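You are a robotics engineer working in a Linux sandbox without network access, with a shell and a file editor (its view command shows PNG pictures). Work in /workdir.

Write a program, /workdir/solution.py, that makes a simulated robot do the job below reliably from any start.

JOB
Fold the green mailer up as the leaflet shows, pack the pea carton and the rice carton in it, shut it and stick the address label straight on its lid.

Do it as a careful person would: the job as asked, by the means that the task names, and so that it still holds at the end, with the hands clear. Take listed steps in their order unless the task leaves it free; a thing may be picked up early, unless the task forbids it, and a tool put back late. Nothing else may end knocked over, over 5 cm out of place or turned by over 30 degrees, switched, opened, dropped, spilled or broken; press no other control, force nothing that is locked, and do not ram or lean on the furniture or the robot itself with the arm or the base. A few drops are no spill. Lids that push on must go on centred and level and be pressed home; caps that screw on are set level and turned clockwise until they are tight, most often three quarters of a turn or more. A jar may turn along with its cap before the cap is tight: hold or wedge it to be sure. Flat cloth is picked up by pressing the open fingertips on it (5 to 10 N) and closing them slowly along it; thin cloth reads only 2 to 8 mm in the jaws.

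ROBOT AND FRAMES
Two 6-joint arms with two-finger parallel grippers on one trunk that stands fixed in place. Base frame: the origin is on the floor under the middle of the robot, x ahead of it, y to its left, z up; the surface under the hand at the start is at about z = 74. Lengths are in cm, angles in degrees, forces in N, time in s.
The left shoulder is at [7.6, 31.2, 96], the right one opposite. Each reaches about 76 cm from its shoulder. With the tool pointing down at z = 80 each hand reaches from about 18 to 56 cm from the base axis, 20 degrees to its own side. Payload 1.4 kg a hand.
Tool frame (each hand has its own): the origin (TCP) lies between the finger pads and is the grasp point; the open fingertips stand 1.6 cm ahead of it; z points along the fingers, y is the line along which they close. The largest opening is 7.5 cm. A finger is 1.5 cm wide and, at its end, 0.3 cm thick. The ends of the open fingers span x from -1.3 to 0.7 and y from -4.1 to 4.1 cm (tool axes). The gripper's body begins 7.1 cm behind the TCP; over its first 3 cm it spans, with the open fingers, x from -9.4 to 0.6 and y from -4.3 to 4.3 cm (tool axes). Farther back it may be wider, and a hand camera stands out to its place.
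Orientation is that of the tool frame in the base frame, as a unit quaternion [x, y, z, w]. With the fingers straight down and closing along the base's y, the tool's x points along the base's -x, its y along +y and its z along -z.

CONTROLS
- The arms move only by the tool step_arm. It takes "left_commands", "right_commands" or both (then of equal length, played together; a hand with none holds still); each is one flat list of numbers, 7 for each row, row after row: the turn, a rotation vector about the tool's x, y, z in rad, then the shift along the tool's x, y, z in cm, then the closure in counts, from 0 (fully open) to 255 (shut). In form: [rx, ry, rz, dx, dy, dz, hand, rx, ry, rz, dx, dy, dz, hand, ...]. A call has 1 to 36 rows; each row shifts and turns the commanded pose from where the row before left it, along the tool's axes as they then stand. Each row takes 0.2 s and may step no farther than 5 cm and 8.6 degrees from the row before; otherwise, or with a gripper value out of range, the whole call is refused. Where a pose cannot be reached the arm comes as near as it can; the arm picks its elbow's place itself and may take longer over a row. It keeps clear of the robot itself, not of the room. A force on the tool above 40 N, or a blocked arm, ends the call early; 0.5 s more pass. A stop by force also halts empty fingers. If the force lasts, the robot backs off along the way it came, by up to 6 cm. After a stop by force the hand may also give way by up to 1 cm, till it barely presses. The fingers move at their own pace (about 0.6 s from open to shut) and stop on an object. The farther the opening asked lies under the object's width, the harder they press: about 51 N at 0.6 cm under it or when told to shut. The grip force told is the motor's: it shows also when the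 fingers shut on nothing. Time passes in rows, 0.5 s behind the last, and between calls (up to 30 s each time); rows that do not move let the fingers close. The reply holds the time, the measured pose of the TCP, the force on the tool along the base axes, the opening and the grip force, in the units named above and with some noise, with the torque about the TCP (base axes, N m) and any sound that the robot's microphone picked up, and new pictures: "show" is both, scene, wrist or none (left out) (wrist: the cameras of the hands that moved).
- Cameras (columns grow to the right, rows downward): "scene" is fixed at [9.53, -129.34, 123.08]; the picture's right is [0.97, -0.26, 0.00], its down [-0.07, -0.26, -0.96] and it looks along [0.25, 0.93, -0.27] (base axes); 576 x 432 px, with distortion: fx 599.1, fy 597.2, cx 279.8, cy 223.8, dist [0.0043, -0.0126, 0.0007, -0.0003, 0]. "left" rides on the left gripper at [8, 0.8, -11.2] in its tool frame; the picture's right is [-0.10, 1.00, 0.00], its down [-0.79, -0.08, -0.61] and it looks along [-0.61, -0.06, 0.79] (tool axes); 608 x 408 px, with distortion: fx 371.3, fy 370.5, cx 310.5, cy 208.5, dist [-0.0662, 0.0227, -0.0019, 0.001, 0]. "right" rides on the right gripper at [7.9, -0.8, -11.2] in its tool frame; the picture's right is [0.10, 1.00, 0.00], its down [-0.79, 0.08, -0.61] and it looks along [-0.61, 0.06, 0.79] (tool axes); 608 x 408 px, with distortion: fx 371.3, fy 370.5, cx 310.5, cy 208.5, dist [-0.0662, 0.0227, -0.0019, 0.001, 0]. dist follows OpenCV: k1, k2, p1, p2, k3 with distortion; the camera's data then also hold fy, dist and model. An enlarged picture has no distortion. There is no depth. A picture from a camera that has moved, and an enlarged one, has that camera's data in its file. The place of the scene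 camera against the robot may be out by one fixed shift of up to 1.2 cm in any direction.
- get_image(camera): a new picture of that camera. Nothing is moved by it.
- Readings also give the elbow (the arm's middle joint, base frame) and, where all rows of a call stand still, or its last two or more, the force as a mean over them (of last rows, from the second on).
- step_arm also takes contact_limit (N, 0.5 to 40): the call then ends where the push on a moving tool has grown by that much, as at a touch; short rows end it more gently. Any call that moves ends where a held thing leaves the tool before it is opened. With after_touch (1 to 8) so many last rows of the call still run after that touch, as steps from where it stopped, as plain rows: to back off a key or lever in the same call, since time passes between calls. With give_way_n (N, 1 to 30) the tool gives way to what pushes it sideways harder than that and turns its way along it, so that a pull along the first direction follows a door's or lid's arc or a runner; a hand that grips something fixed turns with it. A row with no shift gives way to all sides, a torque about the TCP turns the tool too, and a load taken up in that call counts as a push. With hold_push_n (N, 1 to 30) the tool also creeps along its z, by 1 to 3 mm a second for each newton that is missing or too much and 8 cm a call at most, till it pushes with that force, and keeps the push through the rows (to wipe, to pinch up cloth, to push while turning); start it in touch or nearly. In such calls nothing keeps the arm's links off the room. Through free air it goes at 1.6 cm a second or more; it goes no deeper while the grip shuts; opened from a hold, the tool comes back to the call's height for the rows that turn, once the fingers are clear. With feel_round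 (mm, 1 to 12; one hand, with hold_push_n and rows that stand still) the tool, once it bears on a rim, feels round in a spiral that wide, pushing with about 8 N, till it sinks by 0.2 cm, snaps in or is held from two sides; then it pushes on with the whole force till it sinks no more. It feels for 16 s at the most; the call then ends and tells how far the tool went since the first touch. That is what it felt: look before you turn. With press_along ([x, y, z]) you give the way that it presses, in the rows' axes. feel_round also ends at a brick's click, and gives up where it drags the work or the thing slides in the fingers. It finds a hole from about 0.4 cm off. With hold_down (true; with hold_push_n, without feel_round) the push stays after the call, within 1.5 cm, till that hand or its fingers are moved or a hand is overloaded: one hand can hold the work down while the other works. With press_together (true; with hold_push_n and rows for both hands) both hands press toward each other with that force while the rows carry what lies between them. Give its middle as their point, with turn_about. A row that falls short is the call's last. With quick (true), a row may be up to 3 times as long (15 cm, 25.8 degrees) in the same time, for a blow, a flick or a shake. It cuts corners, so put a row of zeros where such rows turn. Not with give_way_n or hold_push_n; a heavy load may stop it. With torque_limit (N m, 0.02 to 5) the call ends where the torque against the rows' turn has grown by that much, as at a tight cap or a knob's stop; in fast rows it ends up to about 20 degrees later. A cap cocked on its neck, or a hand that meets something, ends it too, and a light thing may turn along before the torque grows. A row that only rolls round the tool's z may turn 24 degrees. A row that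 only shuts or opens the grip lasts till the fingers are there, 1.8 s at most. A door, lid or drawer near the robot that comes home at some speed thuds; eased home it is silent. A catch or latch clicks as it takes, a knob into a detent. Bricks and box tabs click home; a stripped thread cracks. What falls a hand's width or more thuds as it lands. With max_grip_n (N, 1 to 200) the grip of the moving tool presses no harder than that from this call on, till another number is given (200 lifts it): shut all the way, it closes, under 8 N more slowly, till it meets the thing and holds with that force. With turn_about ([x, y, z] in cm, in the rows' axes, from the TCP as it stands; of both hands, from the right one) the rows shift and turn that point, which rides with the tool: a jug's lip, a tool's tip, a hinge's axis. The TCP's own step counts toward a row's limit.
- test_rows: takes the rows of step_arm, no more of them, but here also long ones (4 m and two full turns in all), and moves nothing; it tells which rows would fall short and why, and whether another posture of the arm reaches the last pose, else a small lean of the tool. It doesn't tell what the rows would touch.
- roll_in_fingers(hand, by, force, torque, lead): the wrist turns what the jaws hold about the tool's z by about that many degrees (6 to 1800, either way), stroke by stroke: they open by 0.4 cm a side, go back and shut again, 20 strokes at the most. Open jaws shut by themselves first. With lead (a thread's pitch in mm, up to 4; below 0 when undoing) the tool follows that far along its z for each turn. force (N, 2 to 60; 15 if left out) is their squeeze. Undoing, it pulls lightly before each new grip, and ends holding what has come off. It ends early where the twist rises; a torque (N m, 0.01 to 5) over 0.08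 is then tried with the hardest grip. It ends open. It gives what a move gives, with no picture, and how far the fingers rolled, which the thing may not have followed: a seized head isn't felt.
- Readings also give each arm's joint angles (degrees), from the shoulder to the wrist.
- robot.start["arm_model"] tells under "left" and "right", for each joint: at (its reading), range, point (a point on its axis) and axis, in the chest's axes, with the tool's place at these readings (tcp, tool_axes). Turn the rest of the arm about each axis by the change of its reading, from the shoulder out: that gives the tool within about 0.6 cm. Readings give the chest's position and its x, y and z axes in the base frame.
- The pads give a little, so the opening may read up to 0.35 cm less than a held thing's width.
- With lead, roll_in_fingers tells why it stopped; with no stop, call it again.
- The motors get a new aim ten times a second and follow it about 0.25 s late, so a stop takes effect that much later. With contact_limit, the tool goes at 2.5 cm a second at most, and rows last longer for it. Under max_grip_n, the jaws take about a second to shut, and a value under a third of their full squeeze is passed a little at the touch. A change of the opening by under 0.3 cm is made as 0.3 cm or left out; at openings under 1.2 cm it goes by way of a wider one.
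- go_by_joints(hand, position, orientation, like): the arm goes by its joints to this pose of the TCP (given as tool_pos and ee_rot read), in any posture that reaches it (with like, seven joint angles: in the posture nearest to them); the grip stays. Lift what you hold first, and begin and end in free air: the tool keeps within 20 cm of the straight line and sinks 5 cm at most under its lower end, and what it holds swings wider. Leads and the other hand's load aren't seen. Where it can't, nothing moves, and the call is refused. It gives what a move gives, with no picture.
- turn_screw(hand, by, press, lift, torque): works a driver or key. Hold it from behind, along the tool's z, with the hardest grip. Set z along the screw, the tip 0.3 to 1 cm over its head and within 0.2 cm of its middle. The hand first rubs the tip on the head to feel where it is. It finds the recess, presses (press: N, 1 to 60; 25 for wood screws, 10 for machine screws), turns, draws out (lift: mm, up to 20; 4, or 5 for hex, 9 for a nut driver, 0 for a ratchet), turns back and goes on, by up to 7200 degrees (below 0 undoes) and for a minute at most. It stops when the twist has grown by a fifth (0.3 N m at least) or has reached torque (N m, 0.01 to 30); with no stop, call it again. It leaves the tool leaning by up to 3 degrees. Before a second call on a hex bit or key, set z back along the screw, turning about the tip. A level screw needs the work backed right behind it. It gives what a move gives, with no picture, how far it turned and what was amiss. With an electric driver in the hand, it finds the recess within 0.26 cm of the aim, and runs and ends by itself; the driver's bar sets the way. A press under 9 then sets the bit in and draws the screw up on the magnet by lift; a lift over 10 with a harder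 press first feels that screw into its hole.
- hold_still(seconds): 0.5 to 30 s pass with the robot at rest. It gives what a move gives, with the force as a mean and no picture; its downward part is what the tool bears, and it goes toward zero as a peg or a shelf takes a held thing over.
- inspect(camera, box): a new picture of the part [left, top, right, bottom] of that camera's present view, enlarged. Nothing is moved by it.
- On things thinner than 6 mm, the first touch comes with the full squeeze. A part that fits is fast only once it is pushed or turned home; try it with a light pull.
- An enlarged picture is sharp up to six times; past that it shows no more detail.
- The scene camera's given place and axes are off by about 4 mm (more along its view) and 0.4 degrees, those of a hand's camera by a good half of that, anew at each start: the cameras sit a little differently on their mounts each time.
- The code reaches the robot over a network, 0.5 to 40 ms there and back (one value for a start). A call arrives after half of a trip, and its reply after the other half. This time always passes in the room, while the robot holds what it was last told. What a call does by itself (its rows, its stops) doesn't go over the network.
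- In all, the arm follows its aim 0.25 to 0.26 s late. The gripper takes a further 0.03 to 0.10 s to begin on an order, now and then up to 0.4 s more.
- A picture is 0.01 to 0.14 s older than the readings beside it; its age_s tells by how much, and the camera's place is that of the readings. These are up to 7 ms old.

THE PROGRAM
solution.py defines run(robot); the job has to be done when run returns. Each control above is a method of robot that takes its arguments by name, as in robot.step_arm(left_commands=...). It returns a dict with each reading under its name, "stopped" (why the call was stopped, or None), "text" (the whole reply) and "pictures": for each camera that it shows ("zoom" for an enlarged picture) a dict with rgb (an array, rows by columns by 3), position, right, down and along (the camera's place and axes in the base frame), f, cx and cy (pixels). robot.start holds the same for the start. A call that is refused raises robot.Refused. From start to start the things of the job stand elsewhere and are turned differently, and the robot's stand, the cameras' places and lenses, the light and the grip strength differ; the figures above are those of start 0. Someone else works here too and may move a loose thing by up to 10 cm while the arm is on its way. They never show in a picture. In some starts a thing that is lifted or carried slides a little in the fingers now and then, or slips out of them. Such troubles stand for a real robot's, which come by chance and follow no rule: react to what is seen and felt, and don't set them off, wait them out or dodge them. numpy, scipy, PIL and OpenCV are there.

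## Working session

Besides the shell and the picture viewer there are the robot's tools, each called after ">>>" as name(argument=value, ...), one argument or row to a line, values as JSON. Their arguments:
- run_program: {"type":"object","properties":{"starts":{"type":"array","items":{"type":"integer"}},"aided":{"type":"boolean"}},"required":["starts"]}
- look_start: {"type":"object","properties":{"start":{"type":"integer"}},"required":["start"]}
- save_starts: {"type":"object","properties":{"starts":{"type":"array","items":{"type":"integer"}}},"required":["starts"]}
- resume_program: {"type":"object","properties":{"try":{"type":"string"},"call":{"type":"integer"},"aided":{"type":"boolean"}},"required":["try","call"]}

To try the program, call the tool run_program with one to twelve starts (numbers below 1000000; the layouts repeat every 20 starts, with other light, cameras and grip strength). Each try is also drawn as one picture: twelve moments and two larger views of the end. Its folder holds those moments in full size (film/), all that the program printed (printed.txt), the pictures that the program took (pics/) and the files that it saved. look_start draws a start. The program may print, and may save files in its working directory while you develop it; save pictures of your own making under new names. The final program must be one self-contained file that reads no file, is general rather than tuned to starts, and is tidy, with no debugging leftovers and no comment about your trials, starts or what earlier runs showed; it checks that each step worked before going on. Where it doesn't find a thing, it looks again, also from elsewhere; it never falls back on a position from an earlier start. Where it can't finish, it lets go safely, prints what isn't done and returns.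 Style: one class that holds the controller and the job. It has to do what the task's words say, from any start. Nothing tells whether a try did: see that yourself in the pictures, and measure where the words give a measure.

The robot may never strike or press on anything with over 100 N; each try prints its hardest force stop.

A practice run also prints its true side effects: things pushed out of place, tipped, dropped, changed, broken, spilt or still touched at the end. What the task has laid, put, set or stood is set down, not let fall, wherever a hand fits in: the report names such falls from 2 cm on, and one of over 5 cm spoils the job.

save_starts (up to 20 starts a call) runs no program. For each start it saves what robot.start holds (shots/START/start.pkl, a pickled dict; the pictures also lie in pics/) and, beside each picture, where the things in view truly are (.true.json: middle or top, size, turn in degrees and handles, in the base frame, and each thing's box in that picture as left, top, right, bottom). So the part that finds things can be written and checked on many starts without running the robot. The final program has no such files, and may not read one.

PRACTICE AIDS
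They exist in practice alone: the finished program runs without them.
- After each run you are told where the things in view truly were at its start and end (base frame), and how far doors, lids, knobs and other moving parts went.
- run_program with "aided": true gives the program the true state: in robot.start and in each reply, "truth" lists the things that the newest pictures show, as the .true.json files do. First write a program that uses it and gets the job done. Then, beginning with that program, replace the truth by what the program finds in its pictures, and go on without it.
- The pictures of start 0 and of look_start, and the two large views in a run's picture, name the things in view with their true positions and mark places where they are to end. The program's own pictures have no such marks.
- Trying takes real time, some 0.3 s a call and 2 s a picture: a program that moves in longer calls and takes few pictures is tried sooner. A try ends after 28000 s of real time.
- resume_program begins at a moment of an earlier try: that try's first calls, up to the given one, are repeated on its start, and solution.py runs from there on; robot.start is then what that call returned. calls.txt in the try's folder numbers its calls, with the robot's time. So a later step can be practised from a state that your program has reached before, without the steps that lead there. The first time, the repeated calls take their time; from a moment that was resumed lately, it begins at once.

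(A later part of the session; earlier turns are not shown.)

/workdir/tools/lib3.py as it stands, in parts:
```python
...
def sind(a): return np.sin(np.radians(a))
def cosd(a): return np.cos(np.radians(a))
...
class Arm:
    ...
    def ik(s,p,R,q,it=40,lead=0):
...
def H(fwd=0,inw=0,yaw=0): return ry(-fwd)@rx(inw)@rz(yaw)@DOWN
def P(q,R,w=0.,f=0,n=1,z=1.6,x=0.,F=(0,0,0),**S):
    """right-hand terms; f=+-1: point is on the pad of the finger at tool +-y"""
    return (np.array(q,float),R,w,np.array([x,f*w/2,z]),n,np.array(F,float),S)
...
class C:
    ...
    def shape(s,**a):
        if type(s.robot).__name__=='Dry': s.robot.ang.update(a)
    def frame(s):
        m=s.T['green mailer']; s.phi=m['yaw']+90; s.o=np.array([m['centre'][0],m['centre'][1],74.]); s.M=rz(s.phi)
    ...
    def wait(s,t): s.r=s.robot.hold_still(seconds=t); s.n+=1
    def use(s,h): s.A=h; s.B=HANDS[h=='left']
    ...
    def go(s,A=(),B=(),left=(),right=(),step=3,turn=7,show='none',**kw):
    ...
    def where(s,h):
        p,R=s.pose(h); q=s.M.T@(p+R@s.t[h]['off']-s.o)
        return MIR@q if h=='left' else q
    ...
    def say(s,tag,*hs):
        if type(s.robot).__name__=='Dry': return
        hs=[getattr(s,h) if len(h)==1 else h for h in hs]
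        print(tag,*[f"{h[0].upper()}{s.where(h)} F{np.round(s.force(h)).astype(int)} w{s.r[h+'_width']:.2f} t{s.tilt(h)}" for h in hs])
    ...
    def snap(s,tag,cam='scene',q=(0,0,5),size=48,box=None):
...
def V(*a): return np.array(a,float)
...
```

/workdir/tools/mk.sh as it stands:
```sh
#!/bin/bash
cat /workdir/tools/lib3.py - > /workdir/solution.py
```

View /workdir/runs/039_start0/sheet.png

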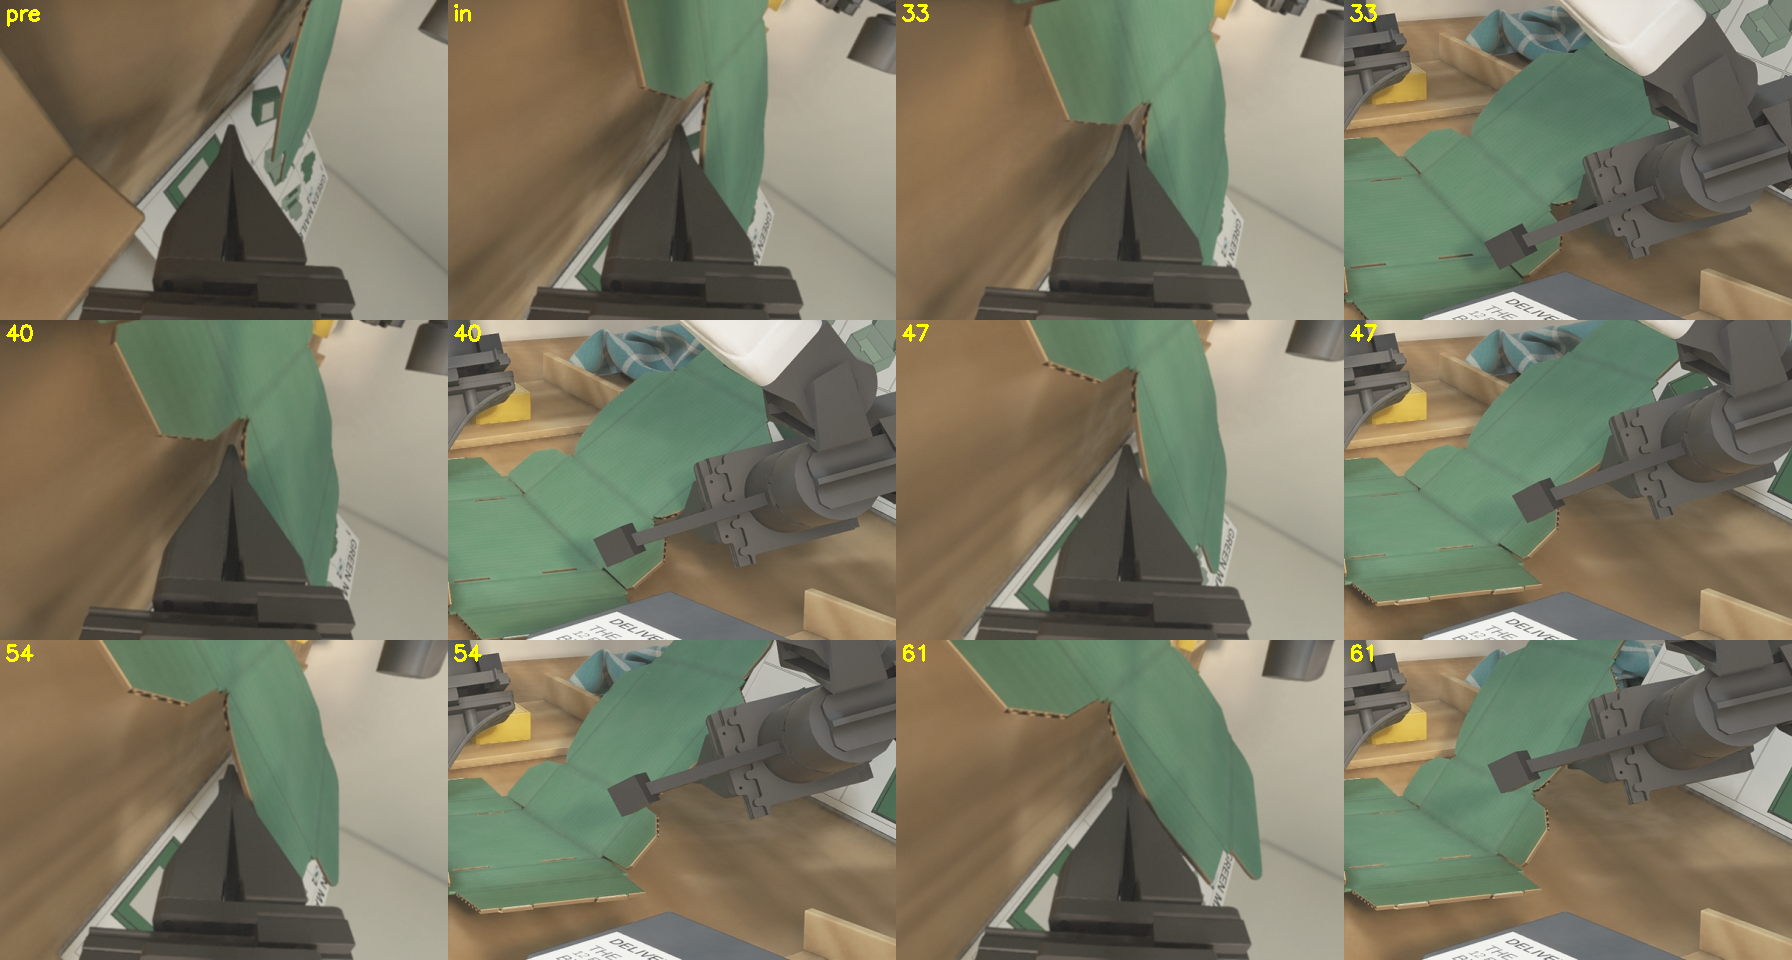

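```bash
cd /workdir; cat tools/dry.py; cat tools/blank.py; sed -n '/^def ears/,$p' runs/036_start0/solution.py; ls runs/038_start0 runs/039_start0
```

```text
"""dry.py x,y,phi[,key=angle..] : kinematic dry run of solution.py"""
import sys,pickle,importlib.util; sys.path.insert(0,'/workdir/tools')
from body import *
from blank import clouds
from scipy.spatial import cKDTree
class Dry:
    class Refused(Exception): pass
    def __init__(s,x,y,phi=0):
        s.start=pickle.load(open('/workdir/shots/9/start.pkl','rb')); s.want={}; s.ang={}; s.worst={}; s.a0={}; s.k=0
        s.truth=[dict(name='green mailer',centre=[x,y,74.1],yaw=phi-90,tilt=0)]+[dict(name=n,centre=c,yaw=w) for n,c,w in (('pea carton',[40,35,76.3],-80),('rice carton',[51,36,76.3],-85),('address label',[38,-44,82.4],-80))]
        s.A={h:Arm(s.start,h) for h in ('left','right')}; s.q={h:a.q0 for h,a in s.A.items()}; s.w={h:7.5 for h in s.A}; s.t=0; s.n=0
        s.c={h:(np.array(s.start[h+'_tool_pos']),Rot.from_quat(s.start[h+'_ee_rot']).as_matrix()) for h in s.A}
    def reply(s):
        r=dict(s.start,truth=s.truth,text='',stopped=None,clock=s.t)
        for h in s.A: c=s.A[h].fk(s.want[h]) if h in s.want else s.c[h]; r[h+'_tool_pos']=c[0]; r[h+'_ee_rot']=Rot.from_matrix(c[1]).as_quat(); r[h+'_width']=s.w[h]; r[h+'_grasp_force']=0
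        return r
    def get_image(s,**k): return dict(s.reply(),pictures=s.start['pictures'])
    def hold_still(s,seconds): s.t+=seconds; return s.reply()
    def note(s,key,v,lim,txt):
        if v<lim and v<s.worst.get(key,(1e9,))[0]: s.worst[key]=(v,txt)
    def check(s,c,seg,f):
        tgt={}; [tgt.update(b.get('S',{})) for a,b,rv in seg.values()]
        ang=dict(s.ang,**{k:s.ang.get(k,0)+f*(v-s.ang.get(k,0)) for k,v in tgt.items()}); s.k+=1
        if f==1: s.ang=ang
        elif s.k%2: return
        S={h:spheres(s.A[h],c.q[h],seg[h][0]['w']+f*(seg[h][1]['w']-seg[h][0]['w']) if h in seg else c.t[h]['w'],h) for h in s.A}
        g=gap(*S.values()); s.note('touch',g[0],1.5,g[1]+f' r{s.k}'); Cl=clouds(ang); names=sum([[n]*len(v) for n,v in Cl.items()],[]); tree=cKDTree(np.vstack(list(Cl.values()))@c.M.T+c.o)
        for h in S:
            for part,sp in S[h].items():
                if part=='finger': sp=sp[sp[:,3]>0.75]
                d,i=tree.query(sp[:,:3]); d=d-sp[:,3]-0.15; j=d.argmin(); s.note(h[0].upper()+':'+names[i[j]],d[j],0.5,f'{part} r{s.k}')
                s.note(h[0].upper()+':table',(sp[:,2]-sp[:,3]).min()-74,1,f'{part} r{s.k}')
    def step_arm(s,left_commands=None,right_commands=None,**k):
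        rows={h:np.reshape(v,(-1,7)) for h,v in (('left',left_commands),('right',right_commands)) if v}; s.n+=1
        n=len(next(iter(rows.values()))); s.t+=0.2*n+0.5
        for i in range(n):
            for h,v in rows.items():
                p,R=s.c[h]; s.c[h]=(p+R@v[i,3:6],R@Rot.from_rotvec(v[i,:3]).as_matrix()); s.w[h]=7.5*(1-v[i,6]/255); q=s.q[h]
                s.q[h],e,m=s.A[h].ik(*s.c[h],q); s.note(h+' ik',-e,-0.1,f'r{i}'); s.note(h+' joint',m.min(),1.5,f'j{m.argmin()+1} r{i}'); d=np.degrees(abs(s.q[h]-q)); s.note(h+' speed',-d.max(),-16,f'j{d.argmax()+1} r{i}')
            if i%2 and i<n-1: continue
            S={h:spheres(s.A[h],s.q[h],s.w[h],h) for h in s.A}
            g=gap(*[{k:v for k,v in S[h].items() if k in('wrist','m5','m4','fore')} for h in S]); s.note('arms',g[0],3,g[1]+f' r{i}')
            for h in rows:
                g=boxgap(S[h],np.array([5,0,82.5]),np.eye(3),np.array([12,45,2.5]),('upper','fore')); s.note(h+' platform',g[0],1.2,g[1]+f' r{i}')
        if s.worst: print(f'  call {s.n}/{s.k}:','; '.join(f'{k} {v:.1f} {t}' for k,(v,t) in s.worst.items()))
        s.worst={}; s.k=0
        return s.reply()
if __name__=='__main__':
    sp=importlib.util.spec_from_file_location('sol','/workdir/solution.py'); m=importlib.util.module_from_spec(sp); sp.loader.exec_module(m)
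    for a in sys.argv[1:]:
        print('==',a); d=Dry(*map(float,a.split(','))); m.run(d); print('t',round(d.t))
import numpy as np
from scipy.spatial.transform import Rotation as Rot
def turn(axis,a): return Rot.from_rotvec(np.radians(a)*np.array(axis,float)).as_matrix()
mir=lambda P:[(u,-v) for u,v in P[::-1]]
# name: parent, hinge point, axis, outline (flat coords)
PAN={'base':(None,(6.15,0),(0,1,0),[(-6.15,-10.3),(6.15,-10.3),(6.15,10.3),(-6.15,10.3)]),
 'fw':('base',(-6.15,0),(0,1,0),[(-11.48,-10),(-6.15,-10),(-6.15,10),(-11.48,10)]),
 'bw':('base',(6.15,0),(0,-1,0),[(6.15,-10),(11.5,-10),(11.5,10),(6.15,10)]),
 'lid':('bw',(11.5,0),(0,-1,0),[(11.5,-9.3),(23.5,-9.3),(23.5,9.3),(11.5,9.3)]),
 'tf':('lid',(23.5,0),(0,-1,0),(lambda P:P+mir(P))([(28.15,6.65),(27.42,8.2),(26.1,8.75),(23.5,8.78)]))}
for k,g in (('l',1),('r',-1)):
    m=lambda P:[(u,v*g) for u,v in P]; ear=[(6.45,10),(11.26,10),(11.05,13.3),(9.7,15.78),(6.5,15.79)]
    PAN[k+'be']=('bw',(0,10*g),(g,0,0),m(ear)); PAN[k+'fe']=('fw',(0,10*g),(g,0,0),m([(-u,v) for u,v in ear]))
    PAN[k+'ow']=('base',(0,10.3*g),(g,0,0),m([(-6.2,10.3),(6.2,10.3),(6.2,15.7),(-6.2,15.7)]))
    PAN[k+'wt']=(k+'ow',(0,15.7*g),(g,0,0),m([(-5.88,15.7),(5.88,15.7),(5.86,16.3),(-5.86,16.3)]))
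    PAN[k+'iw']=(k+'wt',(0,16.3*g),(g,0,0),m([(-5.86,16.3),(5.86,16.3),(5.58,21.5),(-5.58,21.5)]))
    PAN[k+'lw']=('lid',(0,9.3*g),(g,0,0),m([(11.82,9.3),(22.8,9.3),(21.26,13.6),(16.76,13.6),(14.15,12.27),(12.36,10.73)]))
def place(ang):
    T={None:(np.eye(3),np.zeros(3))}
    for n,(par,pt,ax,_) in PAN.items():
        R0,t0=T[par]; a=ang.get(n,ang.get(n[1:],0) if n[0] in 'lr' and n!='lid' else 0); R=turn(ax,a); p=np.array([*pt,0.15]); T[n]=(R0@R,t0+R0@(p-R@p))
    return T
def clouds(ang,step=0.7,cache={}):
    import cv2
    if not cache:
        for n,(_,_,_,P) in PAN.items():
            P=np.array(P,'f4'); lo,hi=P.min(0),P.max(0); G=np.stack(np.meshgrid(*[np.linspace(a,b,int((b-a)/step)+2) for a,b in zip(lo,hi)]),-1).reshape(-1,2)
            G=G[[cv2.pointPolygonTest(P,(float(x),float(y)),True)>-0.02 for x,y in G]]; cache[n]=np.c_[G,G[:,0]*0+0.15]
    T=place(ang); return {n:cache[n]@T[n][0].T+T[n][1] for n in PAN}
def ears(c,h,top=140,hold=2):
    c.use(h); hq=V(-1,-4,0.3); RH=H(12,28,80)
    c.go(A=[P((-6,-20,13),H(0,10,-40))],B=[P(hq+(0,-4,13),RH)]); press(c,hq,RH,15,9)
    def front(e,z=2.7,f=1,r=4.5,d=0.9):
        return P((-6.4+r*sind(e)-d*cosd(e),-10-r*cosd(e)-d*sind(e),z),H(np.interp(e,(0,60,140),(5,25,32)),15,np.clip(e-90,-50,10)),n=2,F=f*V(cosd(e),sind(e),0))
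    c.go(A=[front(-20,8,0),front(-20,f=0)]); c.snap('fe0')
    c.go(A=[front(e) for e in np.linspace(0,top,8)]); c.say('fe','A','B'); c.snap('fe'); c.wait(hold)
    c.go(A=[front(110,f=0),front(95,5,0),front(95,9,0)])
    def back(e,z=2.7,f=1,r=4.5,d=0.9):
        return P((6.4-r*sind(e)+d*cosd(e),-10-r*cosd(e)-d*sind(e),z),H(np.interp(e,(0,70),(15,40)),np.interp(e,(0,100),(45,18)),np.interp(e,(0,140),(30,-10))),n=2,F=f*V(-cosd(e),sind(e),0))
    c.go(A=[back(-10,9,0,10),back(-20,3,0,8),back(-20,f=0)]); c.snap('be0')
    c.go(A=[back(e) for e in np.linspace(0,top,8)]); c.say('be','A','B'); c.snap('be'); c.wait(hold)
    c.go(A=[back(110,f=0),back(95,5,0),back(95,10,0,5,4)],B=()); c.go(B=lift(c,hq,RH)); c.snap('ears'); c.frame()
def run(robot):
    c=C(robot); stage2(c); c.shape(back=85,touch=0); ears(c,'right'); print(c.most)
runs/038_start0:
calls.txt
film
film.png
pics
printed.txt
sheet.png
solution.py

runs/039_start0:
calls.txt
film
film.png
pics
printed.txt
sheet.png
solution.py
```

```bash
cd /workdir
cat > /tmp/s.py <<'EOF'
exec(open('/workdir/tools/lib3.py').read())
st=pickle.load(open('/workdir/shots/9/start.pkl','rb')); a=Arm(st,'right')
def W(th,om,inw,r=12,v=-10.8):
    rh=V(cosd(th),0,sind(th)); Q=Rot.from_rotvec(-np.radians(om)*rh).as_matrix()
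    return V(6.15,-9.3,0.15)+r*rh+Q@V(0,v+9.3,0),Q@H(th-90,inw,90)
for x,y in ((38.5,0),(43,0),(43,-12),(43,12),(38.5,-12),(38.5,12)):
  print('box',x,y)
  for th in (42,60,90,120,147):
    s=''
    for om in (0,15,30,45):
      s+=f' | om{om}:'
      for inw in (45,55,65,75,85):
        p,R=W(th,om,inw); p=p+V(x,y,74)-1.6*R[:,2]; q,ep,er=a.ik(p,R,a.q0,100); s+=' %2d'%max(er,ep*3)
    print(' ',th,s)
print(W(42,30,65)[1][:,2],W(42,0,65)[1][:,2])
EOF
python3 /tmp/s.py
```

```text
box 38.5 0
  42  | om0: 24 18 12  6  2 | om15: 17  9  2  0  0 | om30: 11  3  0  0  0 | om45:  7  0  0  0  0
  60  | om0:  8  4  1  0  0 | om15:  0  0  0  0  0 | om30:  0  0  0  0  0 | om45:  0  0  0  0  0
  90  | om0:  0  0  0  0  0 | om15:  0  0  0  0  0 | om30:  0  0  0  0  0 | om45:  0  0  0  0  2
  120  | om0:  0  0  0  0  0 | om15:  0  0  0  2  8 | om30:  0  0  5 13 20 | om45:  0  3 13 22 30
  147  | om0:  3  4  4  2  1 | om15: 12 16 17 17 16 | om30: 20 27 31 32 31 | om45: 25 34 43 47 46
box 43 0
  42  | om0: 32 26 19 11  3 | om15: 26 18 10  2  0 | om30: 21 12  3  0  0 | om45: 17  7  0  0  0
  60  | om0: 15 11  7  3  0 | om15:  7  1  0  0  0 | om30:  1  0  0  0  0 | om45:  0  0  0  0  0
  90  | om0:  0  0  0  0  0 | om15:  0  0  0  0  0 | om30:  0  0  0  0  0 | om45:  0  0  0  0  0
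  120  | om0:  0  0  0  0  0 | om15:  0  0  0  0  6 | om30:  0  0  2 10 17 | om45:  0  1 10 19 27
  147  | om0:  0  0  0  0  0 | om15:  9 12 14 14 15 | om30: 17 23 27 29 30 | om45: 23 32 39 44 45
box 43 -12
  42  | om0: 37 32 26 21 15 | om15: 29 22 16  9  3 | om30: 22 14  7  0  0 | om45: 16  8  0  0  0
  60  | om0: 20 17 15 13 12 | om15: 10  6  2  0  0 | om30:  2  0  0  0  0 | om45:  0  0  0  0  0
  90  | om0:  0  0  0  4 10 | om15:  0  0  0  0  0 | om30:  0  0  0  0  0 | om45:  0  0  0  0  0
  120  | om0:  0  0  2  8 14 | om15:  0  0  0  0  8 | om30:  0  0  0  5 12 | om45:  0  1  9 16 23
  147  | om0:  0  0  4  9 17 | om15:  5  4  3  7 16 | om30: 16 17 17 18 24 | om45: 25 29 31 32 36
box 43 12
  42  | om0: 32 24 15  5  0 | om15: 27 18  9  0  0 | om30: 24 14  5  0  0 | om45: 22 12  2  0  0
  60  | om0: 17 11  4  0  0 | om15: 11  3  0  0  0 | om30:  6  0  0  0  0 | om45:  3  0  0  0  0
  90  | om0:  0  0  0  0  0 | om15:  0  0  0  0  0 | om30:  0  0  0  0  0 | om45:  0  0  0  0  0
  120  | om0:  0  0  0  0  0 | om15:  0  0  0  0  6 | om30:  0  0  0  8 16 | om45:  0  0  5 14 24
  147  | om0:  0  0  0  2  4 | om15:  2  8 13 17 19 | om30:  9 17 24 30 34 | om45: 14 23 32 41 48
box 38.5 -12
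  42  | om0: 29 25 21 17 13 | om15: 21 15  9  4  0 | om30: 13  6  0  0  0 | om45:  7  0  0  0  0
  60  | om0: 14 12 11 10 10 | om15:  4  0  0  0  0 | om30:  0  0  0  0  0 | om45:  0  0  0  0  0
  90  | om0:  0  0  0  5 11 | om15:  0  0  0  0  0 | om30:  0  0  0  0  0 | om45:  0  0  0  0  1
  120  | om0:  0  0  4 10 16 | om15:  0  0  0  0  9 | om30:  0  0  0  6 12 | om45:  1  6 11 18 24
  147  | om0:  4  0  6 12 20 | om15: 10  5  2  9 18 | om30: 19 17 15 18 25 | om45: 29 29 29 32 36
box 38.5 12
  42  | om0: 24 16  8  0  0 | om15: 19 10  1  0  0 | om30: 15  6  0  0  0 | om45: 14  3  0  0  0
  60  | om0:  9  3  0  0  0 | om15:  2  0  0  0  0 | om30:  0  0  0  0  0 | om45:  0  0  0  0  0
  90  | om0:  0  0  0  0  0 | om15:  0  0  0  0  0 | om30:  0  0  0  0  0 | om45:  0  0  0  0  0
  120  | om0:  0  0  0  0  0 | om15:  0  0  0  2  9 | om30:  0  0  2 11 19 | om45:  0  0  7 17 26
  147  | om0:  0  0  4  6  7 | om15:  4 11 16 20 23 | om30: 10 19 27 33 38 | om45: 15 24 34 43 51
[-0.   0.8 -0.6] [-0.3  0.9 -0.3]
```

```bash
cd /workdir; cat > tools/s2.py <<'EOF'
def press(c,q,R,N,up=12):
    """B presses at q"""
    c.go(B=[P(V(*q)+(0,0,up),R),P(V(*q)+(0,0,2),R)]); c.go(B=[P(q,R,n=3),P(q,R,F=(0,0,-N),n=5)])
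def lift(c,q,R,up=12): return [P(q,R,n=3),P(V(*q)+(0,0,3),R),P(V(*q)+(0,0,up),R)]
def stage2(c,top=148,hold=10):
    c.use('left')
    def wing(t,w=0,fn=0,fr=0,d=(0,0),n=2,r=12.5,om=None,**S):
        om=np.interp(t,(40,60,85),(35,22,0)) if om is None else om
        rh=V(cosd(t),0,sind(t)); nh=V(-sind(t),0,cosd(t)); Q=Rot.from_rotvec(-np.radians(om)*rh).as_matrix()
        return P(V(6.15,-9.3+d[0],0.15)+r*rh+Q@V(0,-1.3,0)+d[1]*nh,Q@H(t-90,65,90),w,n=n,F=fn*nh-fr*rh,**(S or dict(bw=t,llw=om,rlw=om)))
    hq=V(-0.5,-4,0.3); RH=H(14,28,80); t0=38
    c.go(A=[wing(t0,7.5,d=(-9,9),bw=36),wing(t0,7.5,d=(-6,-0.8),bw=36)],B=[P(hq+(0,-4,14),RH)]); press(c,hq,RH,15,9)
    c.go(A=[wing(t0,7.5,d=(0,-0.8),n=4,bw=36)]); c.snap('in')
    c.go(A=[wing(t0+3,0,n=5),wing(t0+3,0,n=3)]); c.say('pinch','A','B'); c.snap('pinch')
    c.go(A=[wing(t,0,np.interp(t,(42,65),(0,2.3)),2) for t in (50,60,70,80,88)]+[wing(88,0,2.3,7)]); c.say('88','A','B'); c.snap('88')
    c.go(B=lift(c,hq,RH,6)+[P(hq+(-3,-16,13),RH),P(hq+(-3,-24,18),RH)]); c.snap('free')
    fr=lambda t:np.interp(t,(90,120,147),(7,5,3))
    c.go(A=[wing(t,0,2.5,fr(t)) for t in (100,110,120)]); c.snap('120')
    c.go(A=[wing(t,0,2.7,fr(t)) for t in np.linspace(128,top,3)]); c.say('top','A'); c.snap('top')
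    c.wait(hold)
    c.go(A=[wing(t,0,f,3) for t,f in ((135,1.8),(120,1.2),(105,0.6),(95,0.3),(88,0))]+[wing(88,6,n=4),wing(88,6,d=(-8,0))]); c.snap('back'); c.frame()
EOF
(cat tools/s0.py tools/s1.py tools/s2.py; cat <<'EOF'
def run(robot):
    c=C(robot); c.shape(fw=84,bw=36); stage2(c); print(c.most)
EOF
) | tools/mk.sh; python3 tools/dry.py 39,0,0 43,-12,0 41,4,0
```

```text
== 39,0,0
-- in -- pinch -- 88 -- free -- 120    short left 0.1cm 4deg
-- top   call 10/19: left speed -19.9 j4 r1
-- back [ 9. 16.]
t 35
== 43,-12,0
   short left 0.2cm 8deg
   short left 0.2cm 10deg
-- in    short left 0.2cm 9deg
-- pinch    short left 0.1cm 3deg
  call 6/12: left joint -38.1 j4 r11; left ik -29.3 r9
-- 88 -- free   call 8/6: left ik -37.0 r5; left joint -53.3 j4 r5
-- 120   call 9/6: left ik -42.8 r5; left joint -59.3 j4 r5
-- top   call 10/19: left ik -41.6 r0; left joint -57.5 j4 r0
-- back [ 8.  14.5]
t 35
== 41,4,0
   short left 0.1cm 5deg
   short left 0.1cm 4deg
-- in    short left 0.1cm 3deg
-- pinch   call 6/12: left speed -22.7 j3 r0
-- 88 -- free -- 120   call 9/6: left speed -17.0 j4 r5
-- top   call 10/19: left speed -22.0 j4 r0
-- back [ 9.8 16.7]
t 35
```

```bash
cd /workdir; cat > /tmp/s.py <<'EOF'
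exec(open('/workdir/tools/lib3.py').read())
st=pickle.load(open('/workdir/shots/9/start.pkl','rb')); a=Arm(st,'right')
def W(th,om,inw,r=12.5,v=-10.6):
    rh=V(cosd(th),0,sind(th)); Q=Rot.from_rotvec(-np.radians(om)*rh).as_matrix()
    return V(6.15,-9.3,0.15)+r*rh+Q@V(0,v+9.3,0),Q@H(th-90,inw,90)
for inw in (55,65,72):
 for x,y in ((39,0),(43,12),(41,-4)):
  print('box',x,y,inw); q=a.q0
  for th,om in ((38,40),(60,25),(88,0),(120,0),(135,0),(148,0)):
        p,R=W(th,om,inw); p=p+V(x,y,74)-1.6*R[:,2]; q,ep,er=a.ik(p,R,q,100); print('  ',th,np.degrees(q).round().astype(int),round(er),end='')
  print()
EOF
python3 /tmp/s.py
```

```text
box 39 0 55
   38 [ 10  78  17  78  50 -16] 6   60 [ 10  49  68  51  43 -36] 0   88 [ 10  32  96  40  36 -73] 0   120 [ 15   8 147 -20  44 -71] 0   135 [ 19  16 164 -58  50 -73] 0   148 [ 22  34 170 -86  54 -79] 5
box 43 12 55
   38 [20 80 17 52 52  6] 18   60 [ 22  75  21  62  47 -21] 0   88 [ 23  44  77  31  41 -53] 0   120 [ 32  23 128 -26  57 -57] 0   135 [ 38  28 143 -54  67 -62] 0   148 [ 43  42 149 -82  74 -68] 0
box 41 -4 55
   38 [  6  78  17  77  50 -19] 10   60 [  5  56  56  62  42 -44] 0   88 [  4  38  87  52  35 -83] 0   120 [  6  11 142  -9  38 -81] 0   135 [  8  15 160 -47  41 -82] 0   148 [  9  37 168 -86  42 -85] 2
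box 39 0 65
   38 [  9  66  43  60  47 -14] 0   60 [  8  43  85  30  37 -29] 0   88 [  7  34  99  35  26 -74] 0   120 [ 10  14 147 -26  31 -73] 0   135 [ 12  24 162 -64  35 -75] 0   148 [ 13  39 166 -86  36 -84] 5
box 43 12 65
   38 [20 80 17 52 51  6] 8   60 [ 20  56  62  27  43 -13] 0   88 [ 21  43  87  14  32 -47] 0   120 [ 28  28 131 -37  46 -55] 0   135 [ 33  33 143 -64  53 -61] 0   148 [ 36  45 148 -86  59 -69] 2
box 41 -4 65
   38 [  5  79  17  77  46 -20] 1   60 [  3  48  75  42  35 -38] 0   88 [  1  40  88  52  25 -88] 0   120 [  1  17 139  -9  26 -87] 0   135 [  2  22 156 -46  26 -87] 0   148 [  2  42 164 -86  27 -88] 0
box 39 0 72
   38 [ 9 56 65 40 46 -8] 0   60 [  7  39  95  13  33 -23] 0   88 [  5  35 101  30  18 -74] 0   120 [  7  20 146 -30  22 -74] 0   135 [  8  30 159 -67  25 -76] 0   148 [  9  43 163 -86  25 -86] 4
box 43 12 72
   38 [20 81 17 52 50  6] 1   60 [20 51 76  7 42 -6] 0   88 [ 19  43  93  -1  26 -40] 0   120 [ 26  32 131 -47  38 -52] 0   135 [ 29  38 142 -71  44 -60] 0   148 [ 32  47 145 -86  48 -70] 3
box 41 -4 72
   38 [  4  62  52  51  44 -15] 0   60 [  1  44  86  26  31 -31] 0   88 [ -1  43  88  54  18 -93] 0   120 [ -1  22 136  -5  17 -93] 0   135 [ -1  26 152 -40  17 -93] 0   148 [ -1  44 159 -78  17 -93] 0
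```

```bash
cd /workdir; sed -i 's/om=np.interp(t,(40,60,85),(35,22,0))/om=np.interp(t,(40,60,85,110,148),(42,25,3,0,-12))/; s/Q@H(t-90,65,90)/Q@H(t-90,70,90)/; s/wing(t,0,2.7,fr(t)) for/wing(t,0,2.7,fr(t),n=3) for/; s/wing(t,0,f,3) for/wing(t,0,f,3,n=4) for/; s/(0,2.3)),2) for/(0,2.3)),2,n=3) for/' tools/s2.py
(cat tools/s0.py tools/s1.py tools/s2.py; cat <<'EOF'
def run(robot):
    c=C(robot); c.shape(fw=84,bw=36); stage2(c); print(c.most)
EOF
) | tools/mk.sh; python3 tools/dry.py 39,0,0 43,-12,0 41,4,0
```

```text
== 39,0,0
-- in -- pinch -- 88 -- free -- 120 -- top -- back [ 9. 16.]
t 38
== 43,-12,0
   short left 0.1cm 4deg
-- in    short left 0.1cm 3deg
-- pinch   call 6/17: left speed -20.9 j3 r0
-- 88 -- free -- 120 -- top -- back [ 8.  14.5]
t 38
== 41,4,0
-- in -- pinch -- 88 -- free -- 120 -- top -- back [ 9.8 16.7]
t 39
```

>>> resume_program(
  try="038_start0",
  call=37,
  aided=true,
)

```text
start 0: the program ran to its end; ended at 113 s after 21 calls; force stops 0; side effects: none; picture: runs/040_start0/film.png
truly, at the start (base frame, cm): green mailer middle [42.0, -0.3, 74.1], turned -75.0 degrees; pea carton middle [38.1, 30.7, 76.3], turned -78.0 degrees; green mailer inside top [42.4, -0.2, 74.3], turned -75.0 degrees; rice carton middle [49.0, 32.3, 76.3], turned -85.0 degrees; address label middle [36.8, -44.4, 82.4], turned -67.0 degrees; green mailer right front ear middle [36.9, -14.8, 74.1], turned to -0.0 degrees (shut 90.0, open 0.0); green mailer front wall middle [33.5, -2.6, 74.1], turned to 0.0 degrees (shut 90.0, open 0.0); green mailer right outer wall middle [45.4, -12.8, 74.1], turned to 0.0 degrees (shut 90.0, open 0.0); green mailer right wall top middle [46.2, -15.7, 74.1], turned to 0.0 degrees (shut 90.0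, open 0.0); green mailer right inner wall middle [46.9, -18.5, 74.1], turned to 0.0 degrees (shut 90.0, open 0.0); green mailer left front ear middle [30.3, 9.7, 74.1], turned to -0.0 degrees (shut 90.0, open 0.0); green mailer right back ear middle [53.7, -10.3, 74.1], turned to 0.0 degrees (shut 90.0, open 0.0); green mailer back wall middle [50.5, 2.0, 74.1], turned to -0.0 degrees (shut 90.0, open 0.0); green mailer left outer wall middle [38.6, 12.3, 74.1], turned to 0.0 degrees (shut 90.0, open 0.0); parcel goods board middle [43.6, 31.5, 75.9], turned -81.0 degrees; green mailer left wall top middle [37.8, 15.2, 74.1], turned to 0.0 degrees (shut 90.0, open 0.0)
truly, at the end (base frame, cm): green mailer middle [38.6, -4.2, 74.1], turned -90.0 degrees; pea carton middle [38.1, 30.7, 76.3], turned -78.0 degrees; green mailer inside top [39.0, -4.2, 74.3], turned -90.0 degrees; rice carton middle [49.0, 32.3, 76.3], turned -85.0 degrees; address label middle [36.8, -44.4, 82.4], turned -67.0 degrees; green mailer left lid wing middle [46.5, 7.0, 85.5], turned to 3.2 degrees (shut 90.0, open 0.0); green mailer left back ear middle [45.2, 8.6, 76.6], turned to -1.2 degrees (shut 90.0, open 0.0); green mailer left inner wall middle [38.5, 14.7, 74.2], turned to 0.2 degrees (shut 90.0, open 0.0); green mailer left wall top middle [38.5, 11.8, 74.2], turned to -0.2 degrees (shut 90.0, open 0.0); green mailer left outer wall middle [38.5, 8.8, 74.2], turned to 0.5 degrees (shut 90.0, open 0.0); parcel goods board middle [43.6, 31.5, 75.9], turned -81.0 degrees; green mailer left front ear middle [32.1, 8.5, 76.7], turned to -1.1 degrees (shut 90.0, open 0.0); label feeder middle [40.2, -42.9, 78.6], turned -67.0 degrees; green mailer right lid wing middle [46.7, -15.3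, 85.5], turned to 0.4 degrees (shut 90.0, open 0.0); green mailer lid middle [46.7, -4.1, 85.3], turned to 1.2 degrees (shut 90.0, open 0.0); green mailer right inner wall middle [38.7, -23.1, 74.2], turned to 0.2 degrees (shut 90.0, open 0.0)
truly, parts that move: green mailer right front ear turns from 90 (shut) to 0 (open) degrees: -0 at the start, -1.1 to -0 on the way, -1.1 at the end; green mailer front wall turns from 90 (shut) to 0 (open) degrees: 0 at the start, 0 to 84.3 on the way, 83.7 at the end; green mailer right outer wall turns from 90 (shut) to 0 (open) degrees: 0 at the start, 0 to 0.3 on the way, 0.3 at the end; green mailer right wall top turns from 90 (shut) to 0 (open) degrees: 0 at the start, -0.2 to 0 on the way, -0.2 at the end; green mailer right inner wall turns from 90 (shut) to 0 (open) degrees: 0 at the start, 0 to 0.2 on the way, 0.2 at the end; green mailer left front ear turns from 90 (shut) to 0 (open) degrees: -0 at the start, -1.1 to -0 on the way, -1.1 at the end; green mailer right back ear turns from 90 (shut) to 0 (open) degrees: 0 at the start, 0 to 0.2 on the way, 0.2 at the end; green mailer back wall turns from 90 (shut) to 0 (open) degrees: -0 at the start, -0 to 137.9 on the way, 137.9 at the end
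[8] in bw=30 fw=84 | 39.9 -2.5 1.0 
pinch L[ 15.3 -10.6   9. ] F[ 2 -2 -1] w0.22 t[13 45] R[-1.4 -4.8 -0.5] F[-2 -2 18] w0.00 t[13 26]
[10] pinch bw=35 fw=84 llw=44 l=3 | 40.1 -2.6 -1.0 
88 L[  7.2 -11.6  12. ] F[ 4 -5  8] w0.20 t[ 9 69] R[-1.4 -4.8 -0.5] F[-2 -2 17] w0.00 t[13 26]
[12] 88 bw=84 fw=84 llw=8 l=4 | 40.1 -2.6 -1.0 
[14] free bw=83 fw=84 llw=9 l=6 | 39.7 -2.7 -3.0 
[16] 120 bw=110 fw=84 l=8 | 37.4 -3.9 -1.0 
top L[ -4.5 -10.4   7.3] F[ 1 -2  7] w0.20 t[27 68]
[18] top bw=137 fw=84 llw=-10 l=12 | 37.9 -4.2 -1.0 
[21] back bw=137 fw=84 llw=3 | 38.6 -4.2 0.0 
[ 8.8 15.6]
```

View /workdir/runs/040_start0/sheet.png

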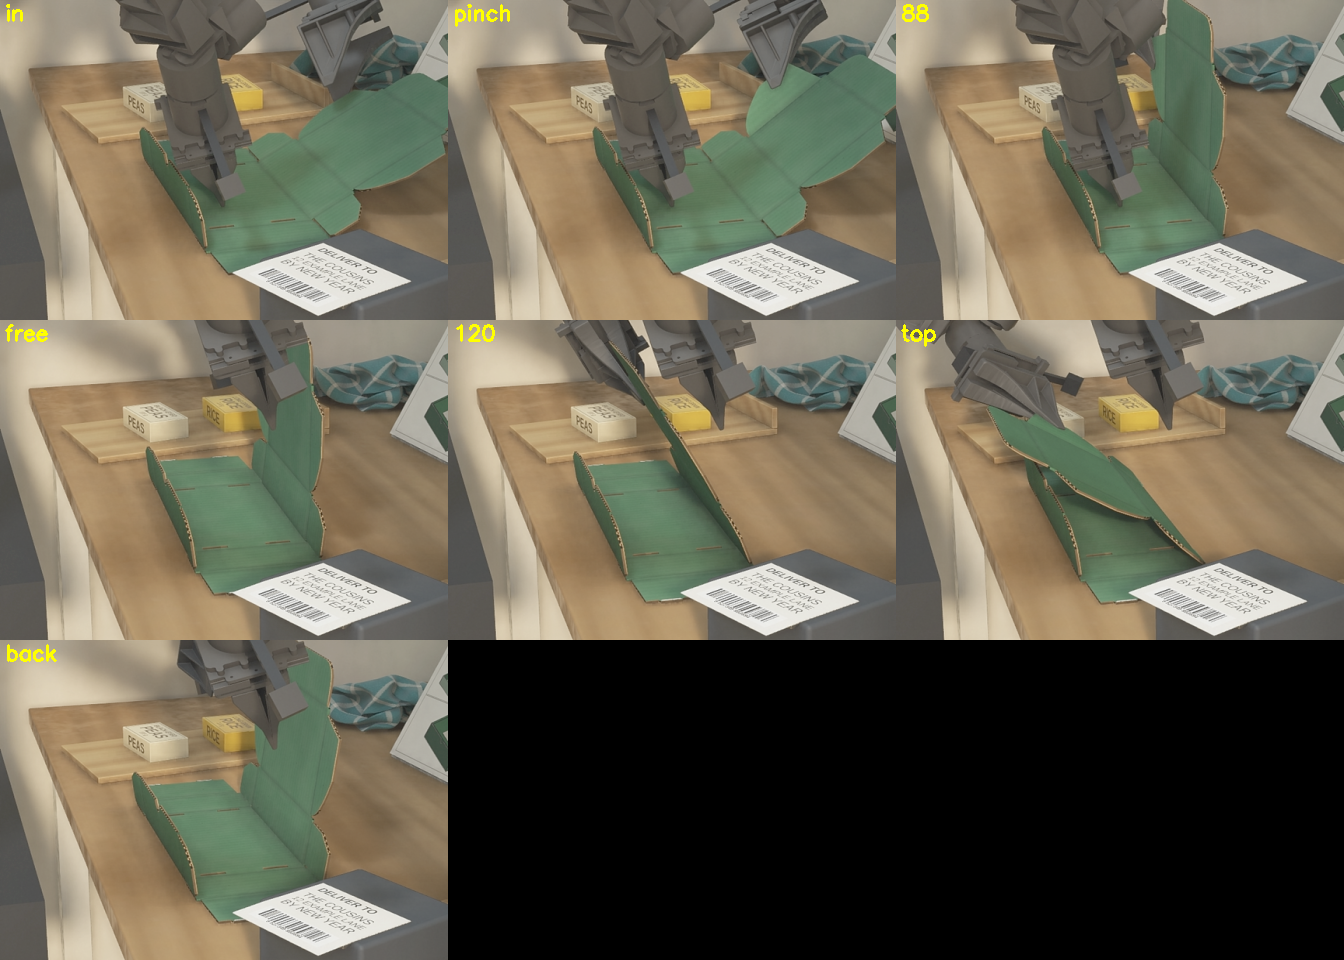

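```bash
cd /workdir
python3 - <<'EOF'
s=open('tools/s2.py').read()
s=s.replace("d=(0,0),n=2,r=12.5,om=None,**S):","d=(0,0),n=2,om=None,**S):").replace("V(6.15,-9.3+d[0],0.15)+r*rh","V(6.15,-9.3+d[0]+dv,0.15)+r*rh")
s=s.replace("    c.use('left')\n","    c.use('left'); r=12.5; dv=0\n")
s=s.replace("c.snap('88')\n","c.snap('88')\n    m=c.where(c.A); r=m[2]-0.15; dv=m[1]+10.6; c.go(A=[wing(88,0,2.3,8)])\n")
s=s.replace("(7,5,3)","(8,7,4.5)").replace("top=148","top=150")
open('tools/s2.py','w').write(s)
EOF
cat > tools/s3.py <<'EOF'
def ears(c,h,top=130,hold=2):
    c.use(h); hq=V(-0.5,-4,0.3); RH=H(14,28,80); k=h[0]
    c.go(A=[P((-6,-20,13),H(0,10,-40))],B=[P(hq+(0,-4,14),RH)]); press(c,hq,RH,13,9)
    def front(e,z=2.7,f=1,r=4.5,d=0.9,a=None):
        return P((-6.4+r*sind(e)-d*cosd(e),-10-r*cosd(e)-d*sind(e),z),H(np.interp(e,(0,60,140),(5,25,32)),15,np.clip(e-90,-50,10)),n=2,F=f*V(cosd(e),sind(e),0),**{k+'fe':a or max(e,0)})
    c.go(A=[front(-25,8,0),front(-25,f=0)])
    c.go(A=[front(e) for e in np.linspace(0,top,8)]); c.say('fe','A','B'); c.snap('fe'); c.wait(hold)
    c.go(A=[front(105,f=0),front(85,5,0,a=75),front(85,9,0,a=75)])
    def back(e,z=2.7,f=1,r=4.5,d=0.9,a=None):
        return P((6.4-r*sind(e)+d*cosd(e),-10-r*cosd(e)-d*sind(e),z),H(np.interp(e,(0,70),(15,40)),np.interp(e,(0,100),(45,18)),np.interp(e,(0,140),(30,-10))),n=2,F=f*V(-cosd(e),sind(e),0),**{k+'be':a or max(e,0)})
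    c.go(A=[back(10,9,0,12,a=1),back(-20,5,0,10),back(-25,2.7,0,8),back(-25,f=0)]); c.snap('be0')
    c.go(A=[back(e) for e in np.linspace(0,top,8)]); c.say('be','A','B'); c.snap('be'); c.wait(hold)
    c.go(A=[back(105,f=0),back(85,5,0,a=75),back(85,10,0,5,4,a=75)]); c.go(B=lift(c,hq,RH)); c.snap('ears'); c.frame()
EOF
(cat tools/s0.py tools/s1.py tools/s2.py tools/s3.py; cat <<'EOF'
def run(robot):
    c=C(robot); c.shape(fw=84,bw=36); stage2(c); c.shape(bw=85,lw=0,llw=0,rlw=0); ears(c,'left'); ears(c,'right'); print(c.most)
EOF
) | tools/mk.sh; python3 tools/dry.py 39,0,0 43,-12,0
```

```text
== 39,0,0
-- in -- pinch -- 88 -- free -- 120 -- top -- back -- fe -- be0   call 19/16: L:llw 0.4 finger r6
-- be -- ears -- fe -- be0   call 29/16: R:rlw 0.4 finger r6
-- be -- ears [ 9. 16.]
t 100
== 43,-12,0
   short left 0.1cm 4deg
-- in    short left 0.1cm 3deg
-- pinch   call 6/17: left speed -20.9 j3 r0
-- 88 -- free -- 120 -- top -- back -- fe -- be0   call 19/16: L:llw 0.4 finger r6
-- be -- ears -- fe -- be0   call 29/16: R:rlw 0.4 finger r6
-- be -- ears [ 9.9 15.8]
t 100
```

>>> resume_program(
  try="038_start0",
  call=37,
  aided=true,
)

```text
start 0: the program ran to its end; ended at 178 s after 54 calls; force stops 0; side effects: none; picture: runs/041_start0/film.png
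truly, at the start (base frame, cm): green mailer middle [42.0, -0.3, 74.1], turned -75.0 degrees; pea carton middle [38.1, 30.7, 76.3], turned -78.0 degrees; green mailer inside top [42.4, -0.2, 74.3], turned -75.0 degrees; rice carton middle [49.0, 32.3, 76.3], turned -85.0 degrees; address label middle [36.8, -44.4, 82.4], turned -67.0 degrees; green mailer right front ear middle [36.9, -14.8, 74.1], turned to -0.0 degrees (shut 90.0, open 0.0); green mailer front wall middle [33.5, -2.6, 74.1], turned to 0.0 degrees (shut 90.0, open 0.0); green mailer right outer wall middle [45.4, -12.8, 74.1], turned to 0.0 degrees (shut 90.0, open 0.0); green mailer right wall top middle [46.2, -15.7, 74.1], turned to 0.0 degrees (shut 90.0, open 0.0); green mailer right inner wall middle [46.9, -18.5, 74.1], turned to 0.0 degrees (shut 90.0, open 0.0); green mailer left front ear middle [30.3, 9.7, 74.1], turned to -0.0 degrees (shut 90.0, open 0.0); green mailer right back ear middle [53.7, -10.3, 74.1], turned to 0.0 degrees (shut 90.0, open 0.0); green mailer back wall middle [50.5, 2.0, 74.1], turned to -0.0 degrees (shut 90.0, open 0.0); green mailer left outer wall middle [38.6, 12.3, 74.1], turned to 0.0 degrees (shut 90.0, open 0.0); parcel goods board middle [43.6, 31.5, 75.9], turned -81.0 degrees; green mailer left wall top middle [37.8, 15.2, 74.1], turned to 0.0 degrees (shut 90.0, open 0.0)
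truly, at the end (base frame, cm): green mailer middle [39.8, -3.5, 74.1], turned -90.0 degrees; pea carton middle [38.1, 30.7, 76.3], turned -78.0 degrees; green mailer inside top [40.2, -3.5, 74.3], turned -90.0 degrees; rice carton middle [49.0, 32.3, 76.3], turned -85.0 degrees; address label middle [36.8, -44.4, 82.4], turned -67.0 degrees; green mailer right lid wing middle [47.7, -14.6, 85.5], turned to 0.3 degrees (shut 90.0, open 0.0); green mailer lid middle [47.6, -3.5, 85.3], turned to 0.7 degrees (shut 90.0, open 0.0); green mailer left lid wing middle [47.4, 7.7, 85.5], turned to 3.7 degrees (shut 90.0, open 0.0); green mailer right back ear middle [43.9, -14.5, 77.0], turned to 68.0 degrees (shut 90.0, open 0.0); green mailer right front ear middle [36.0, -14.0, 77.1], turned to 80.4 degrees (shut 90.0, open 0.0); green mailer left front ear middle [35.8, 7.2, 77.0], turned to 73.6 degrees (shut 90.0, open 0.0); green mailer tuck flap middle [48.7, -3.5, 93.5], turned to -0.0 degrees (shut 90.0, open 0.0); green mailer right wall top middle [39.9, -19.5, 74.2], turned to -0.2 degrees (shut 90.0, open 0.0); green mailer right outer wall middle [39.9, -16.5, 74.2], turned to 0.0 degrees (shut 90.0, open 0.0); green mailer left back ear middle [43.8, 7.5, 77.0], turned to 68.4 degrees (shut 90.0, open 0.0); green mailer right inner wall middle [40.0, -22.5, 74.2], turned to 0.2 degrees (shut 90.0, open 0.0)
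truly, parts that move: green mailer right front ear turns from 90 (shut) to 0 (open) degrees: -0 at the start, -1.1 to 144.2 on the way, 80.4 at the end; green mailer front wall turns from 90 (shut) to 0 (open) degrees: 0 at the start, 0 to 85.6 on the way, 81.1 at the end; green mailer right outer wall turns from 90 (shut) to 0 (open) degrees: 0 at the start, 0 to 0.3 on the way, 0 at the end; green mailer right wall top turns from 90 (shut) to 0 (open) degrees: 0 at the start, -0.2 to 0 on the way, -0.2 at the end; green mailer right inner wall turns from 90 (shut) to 0 (open) degrees: 0 at the start, 0 to 0.2 on the way, 0.2 at the end; green mailer left front ear turns from 90 (shut) to 0 (open) degrees: -0 at the start, -1.1 to 132.9 on the way, 73.6 at the end; green mailer right back ear turns from 90 (shut) to 0 (open) degrees: 0 at the start, -1.2 to 122.9 on the way, 68 at the end; green mailer back wall turns from 90 (shut) to 0 (open) degrees: -0 at the start, -0 to 139.7 on the way, 81.4 at the end
[8] in bw=30 fw=84 | 39.9 -2.5 1.0 
pinch L[ 15.6 -10.7   9.4] F[ 6 -2  0] w0.20 t[14 45] R[-1.4 -4.8 -0.5] F[-4 -2 18] w0.00 t[13 26]
[10] pinch bw=34 fw=84 llw=45 l=3 | 40.1 -2.7 -2.0 
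88 L[  7.6 -11.8  12.3] F[ 6 -5  8] w0.20 t[11 69] R[-1.2 -4.8 -0.6] F[-3 -2 17] w0.00 t[13 26]
[12] 88 bw=83 fw=84 llw=11 l=6 | 40.3 -2.8 -3.0 
[15] free bw=85 fw=84 llw=9 l=6 | 40.3 -2.8 -3.0 
[17] 120 bw=116 fw=84 l=5 | 39.4 -3.3 0.0 
top L[ -3.5 -11.9   7. ] F[ 0 -2  6] w0.20 t[33 67]
[19] top bw=138 fw=84 lbe=-3 llw=-10 l=14 | 39.6 -3.4 0.0 
[22] back bw=138 fw=84 llw=4 | 39.7 -3.5 0.0 
fe L[-2.4 -7.9  2.8] F[-2 -5  3] w0.00 t[31 15] R[-1.5 -4.7 -0.5] F[-2 -2 14] w0.00 t[12 26]
[28] fe bw=81 fw=84 lfe=132 llw=4 | 39.7 -3.5 0.0 
[32] be0 bw=81 fw=82 lfe=74 llw=4 | 39.7 -3.5 0.0 
be L[ 2.9 -7.7  3. ] F[-1 -2  2] w0.00 t[41 18] R[-1.5 -4.7 -0.5] F[-2  0 15] w0.00 t[12 26]
[34] be bw=78 fw=82 lbe=124 lfe=74 llw=4 | 39.7 -3.5 0.0 
[38] ears bw=76 fw=82 lbe=68 lfe=74 llw=4 | 39.8 -3.5 0.0 
fe R[-2.5 -7.9  2.7] F[ 1 -2  3] w0.00 t[30 15] L[-0.5 -4.4  0.1] F[-3 -2 17] w0.00 t[14 27]
[44] fe bw=76 fw=86 lbe=68 lfe=74 llw=4 rfe=144 | 39.8 -3.5 0.0 
[48] be0 bw=76 fw=81 lbe=68 lfe=74 llw=4 rfe=80 | 39.8 -3.5 0.0 
be R[ 3.  -7.5  3.3] F[-2 -3  1] w0.00 t[42 19] L[-0.5 -4.4  0.1] F[-3 -2 17] w0.00 t[14 27]
[50] be bw=81 fw=81 lbe=68 lfe=74 llw=4 rbe=123 rfe=80 | 39.8 -3.5 0.0 
[54] ears bw=81 fw=81 lbe=68 lfe=74 llw=4 rbe=68 rfe=80 | 39.8 -3.5 0.0 
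[ 8.8 15.6]
```

```bash
cd /workdir; sed -n '/^def run/,$p' runs/019_start*/solution.py | head -50; cat runs/019_start*/printed.txt | cut -c1-200 | head -40
```

```text
def run(robot):
    c=C(robot); c.frame()
    RL=hand(-55,25,-50)
    c.go(left=[c.tip((0,4,15),RL),c.tip((0,4,2),RL)],right=[c.tip((0,-23,12),hand(90,0,0))])
    c.go(left=[c.tip((-1.6,5.9,-3.5),RL,n=14)])
    g,off=153,(0,-1.5,1.6)
    B=(200,80,440,260)
    for t0,rate in ((12,1.0),):
        RR=hand(90,t0,0)
        c.go(right=[c.tip((0,-23,4),RR,g,off),c.tip((0,-23,-0.5),RR,g,off,n=5),c.tip((0,-17.5,-0.4),RR,g,off,n=8)])
        for q,th in (((0,-17.3,2.2),10),((0,-16.8,3),20),((0,-16.2,3.4),30),((0,-15.5,3.6),40),((0,-14.8,3.6),50),((0,-14,3.4),60),((0,-13,3.2),60)):
            RR=hand(90,t0-rate*th*0.7,0)
            c.go(right=[c.tip(q,RR,g,off,n=2)])
            print(c.where('right',off),c.r['right_wrist_force'],end=''); c.wsnap(str(th),box=B)
        p=c.where('right',off)
        c.go(right=[c.tip((0,p[1]-1,p[2]+1),RR,g,off,n=4),c.tip((0,-24,7),RR,g,off,n=4)]);c.wsnap('free',box=B)
    c.sheet(cols=4)
[  0.4 -21.    2. ] [1.0, -7.7, -1.5]10 riw=7 row=3 rwt=7 | 36.7 -9.2 -88.0 
[  0.5 -20.5   3.3] [0.7, -7.9, 0.3]20 riw=14 row=3 rwt=14 | 36.7 -9.2 -88.0 
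[  0.5 -19.3   4.6] [1.8, -5.1, 2.5]30 riw=22 rwt=31 | 36.7 -9.2 -88.0 
[  0.5 -18.2   5.4] [-3.3, -6.8, 4.9]40 riw=24 rwt=43 | 36.7 -9.2 -88.0 
[  0.6 -17.3   5.8] [-0.8, -4.5, 5.9]50 riw=25 rwt=53 | 36.7 -9.2 -88.0 
[  0.7 -16.1   6.1] [-1.6, -3.9, 7.1]60 riw=25 rwt=64 | 36.7 -9.2 -88.0 
[  0.7 -15.1   6.1] [-0.6, -3.3, 9.3]60 riw=26 rwt=76 | 36.7 -9.2 -88.0 
free riw=9 rwt=36 | 36.8 -9.2 -88.0 
```

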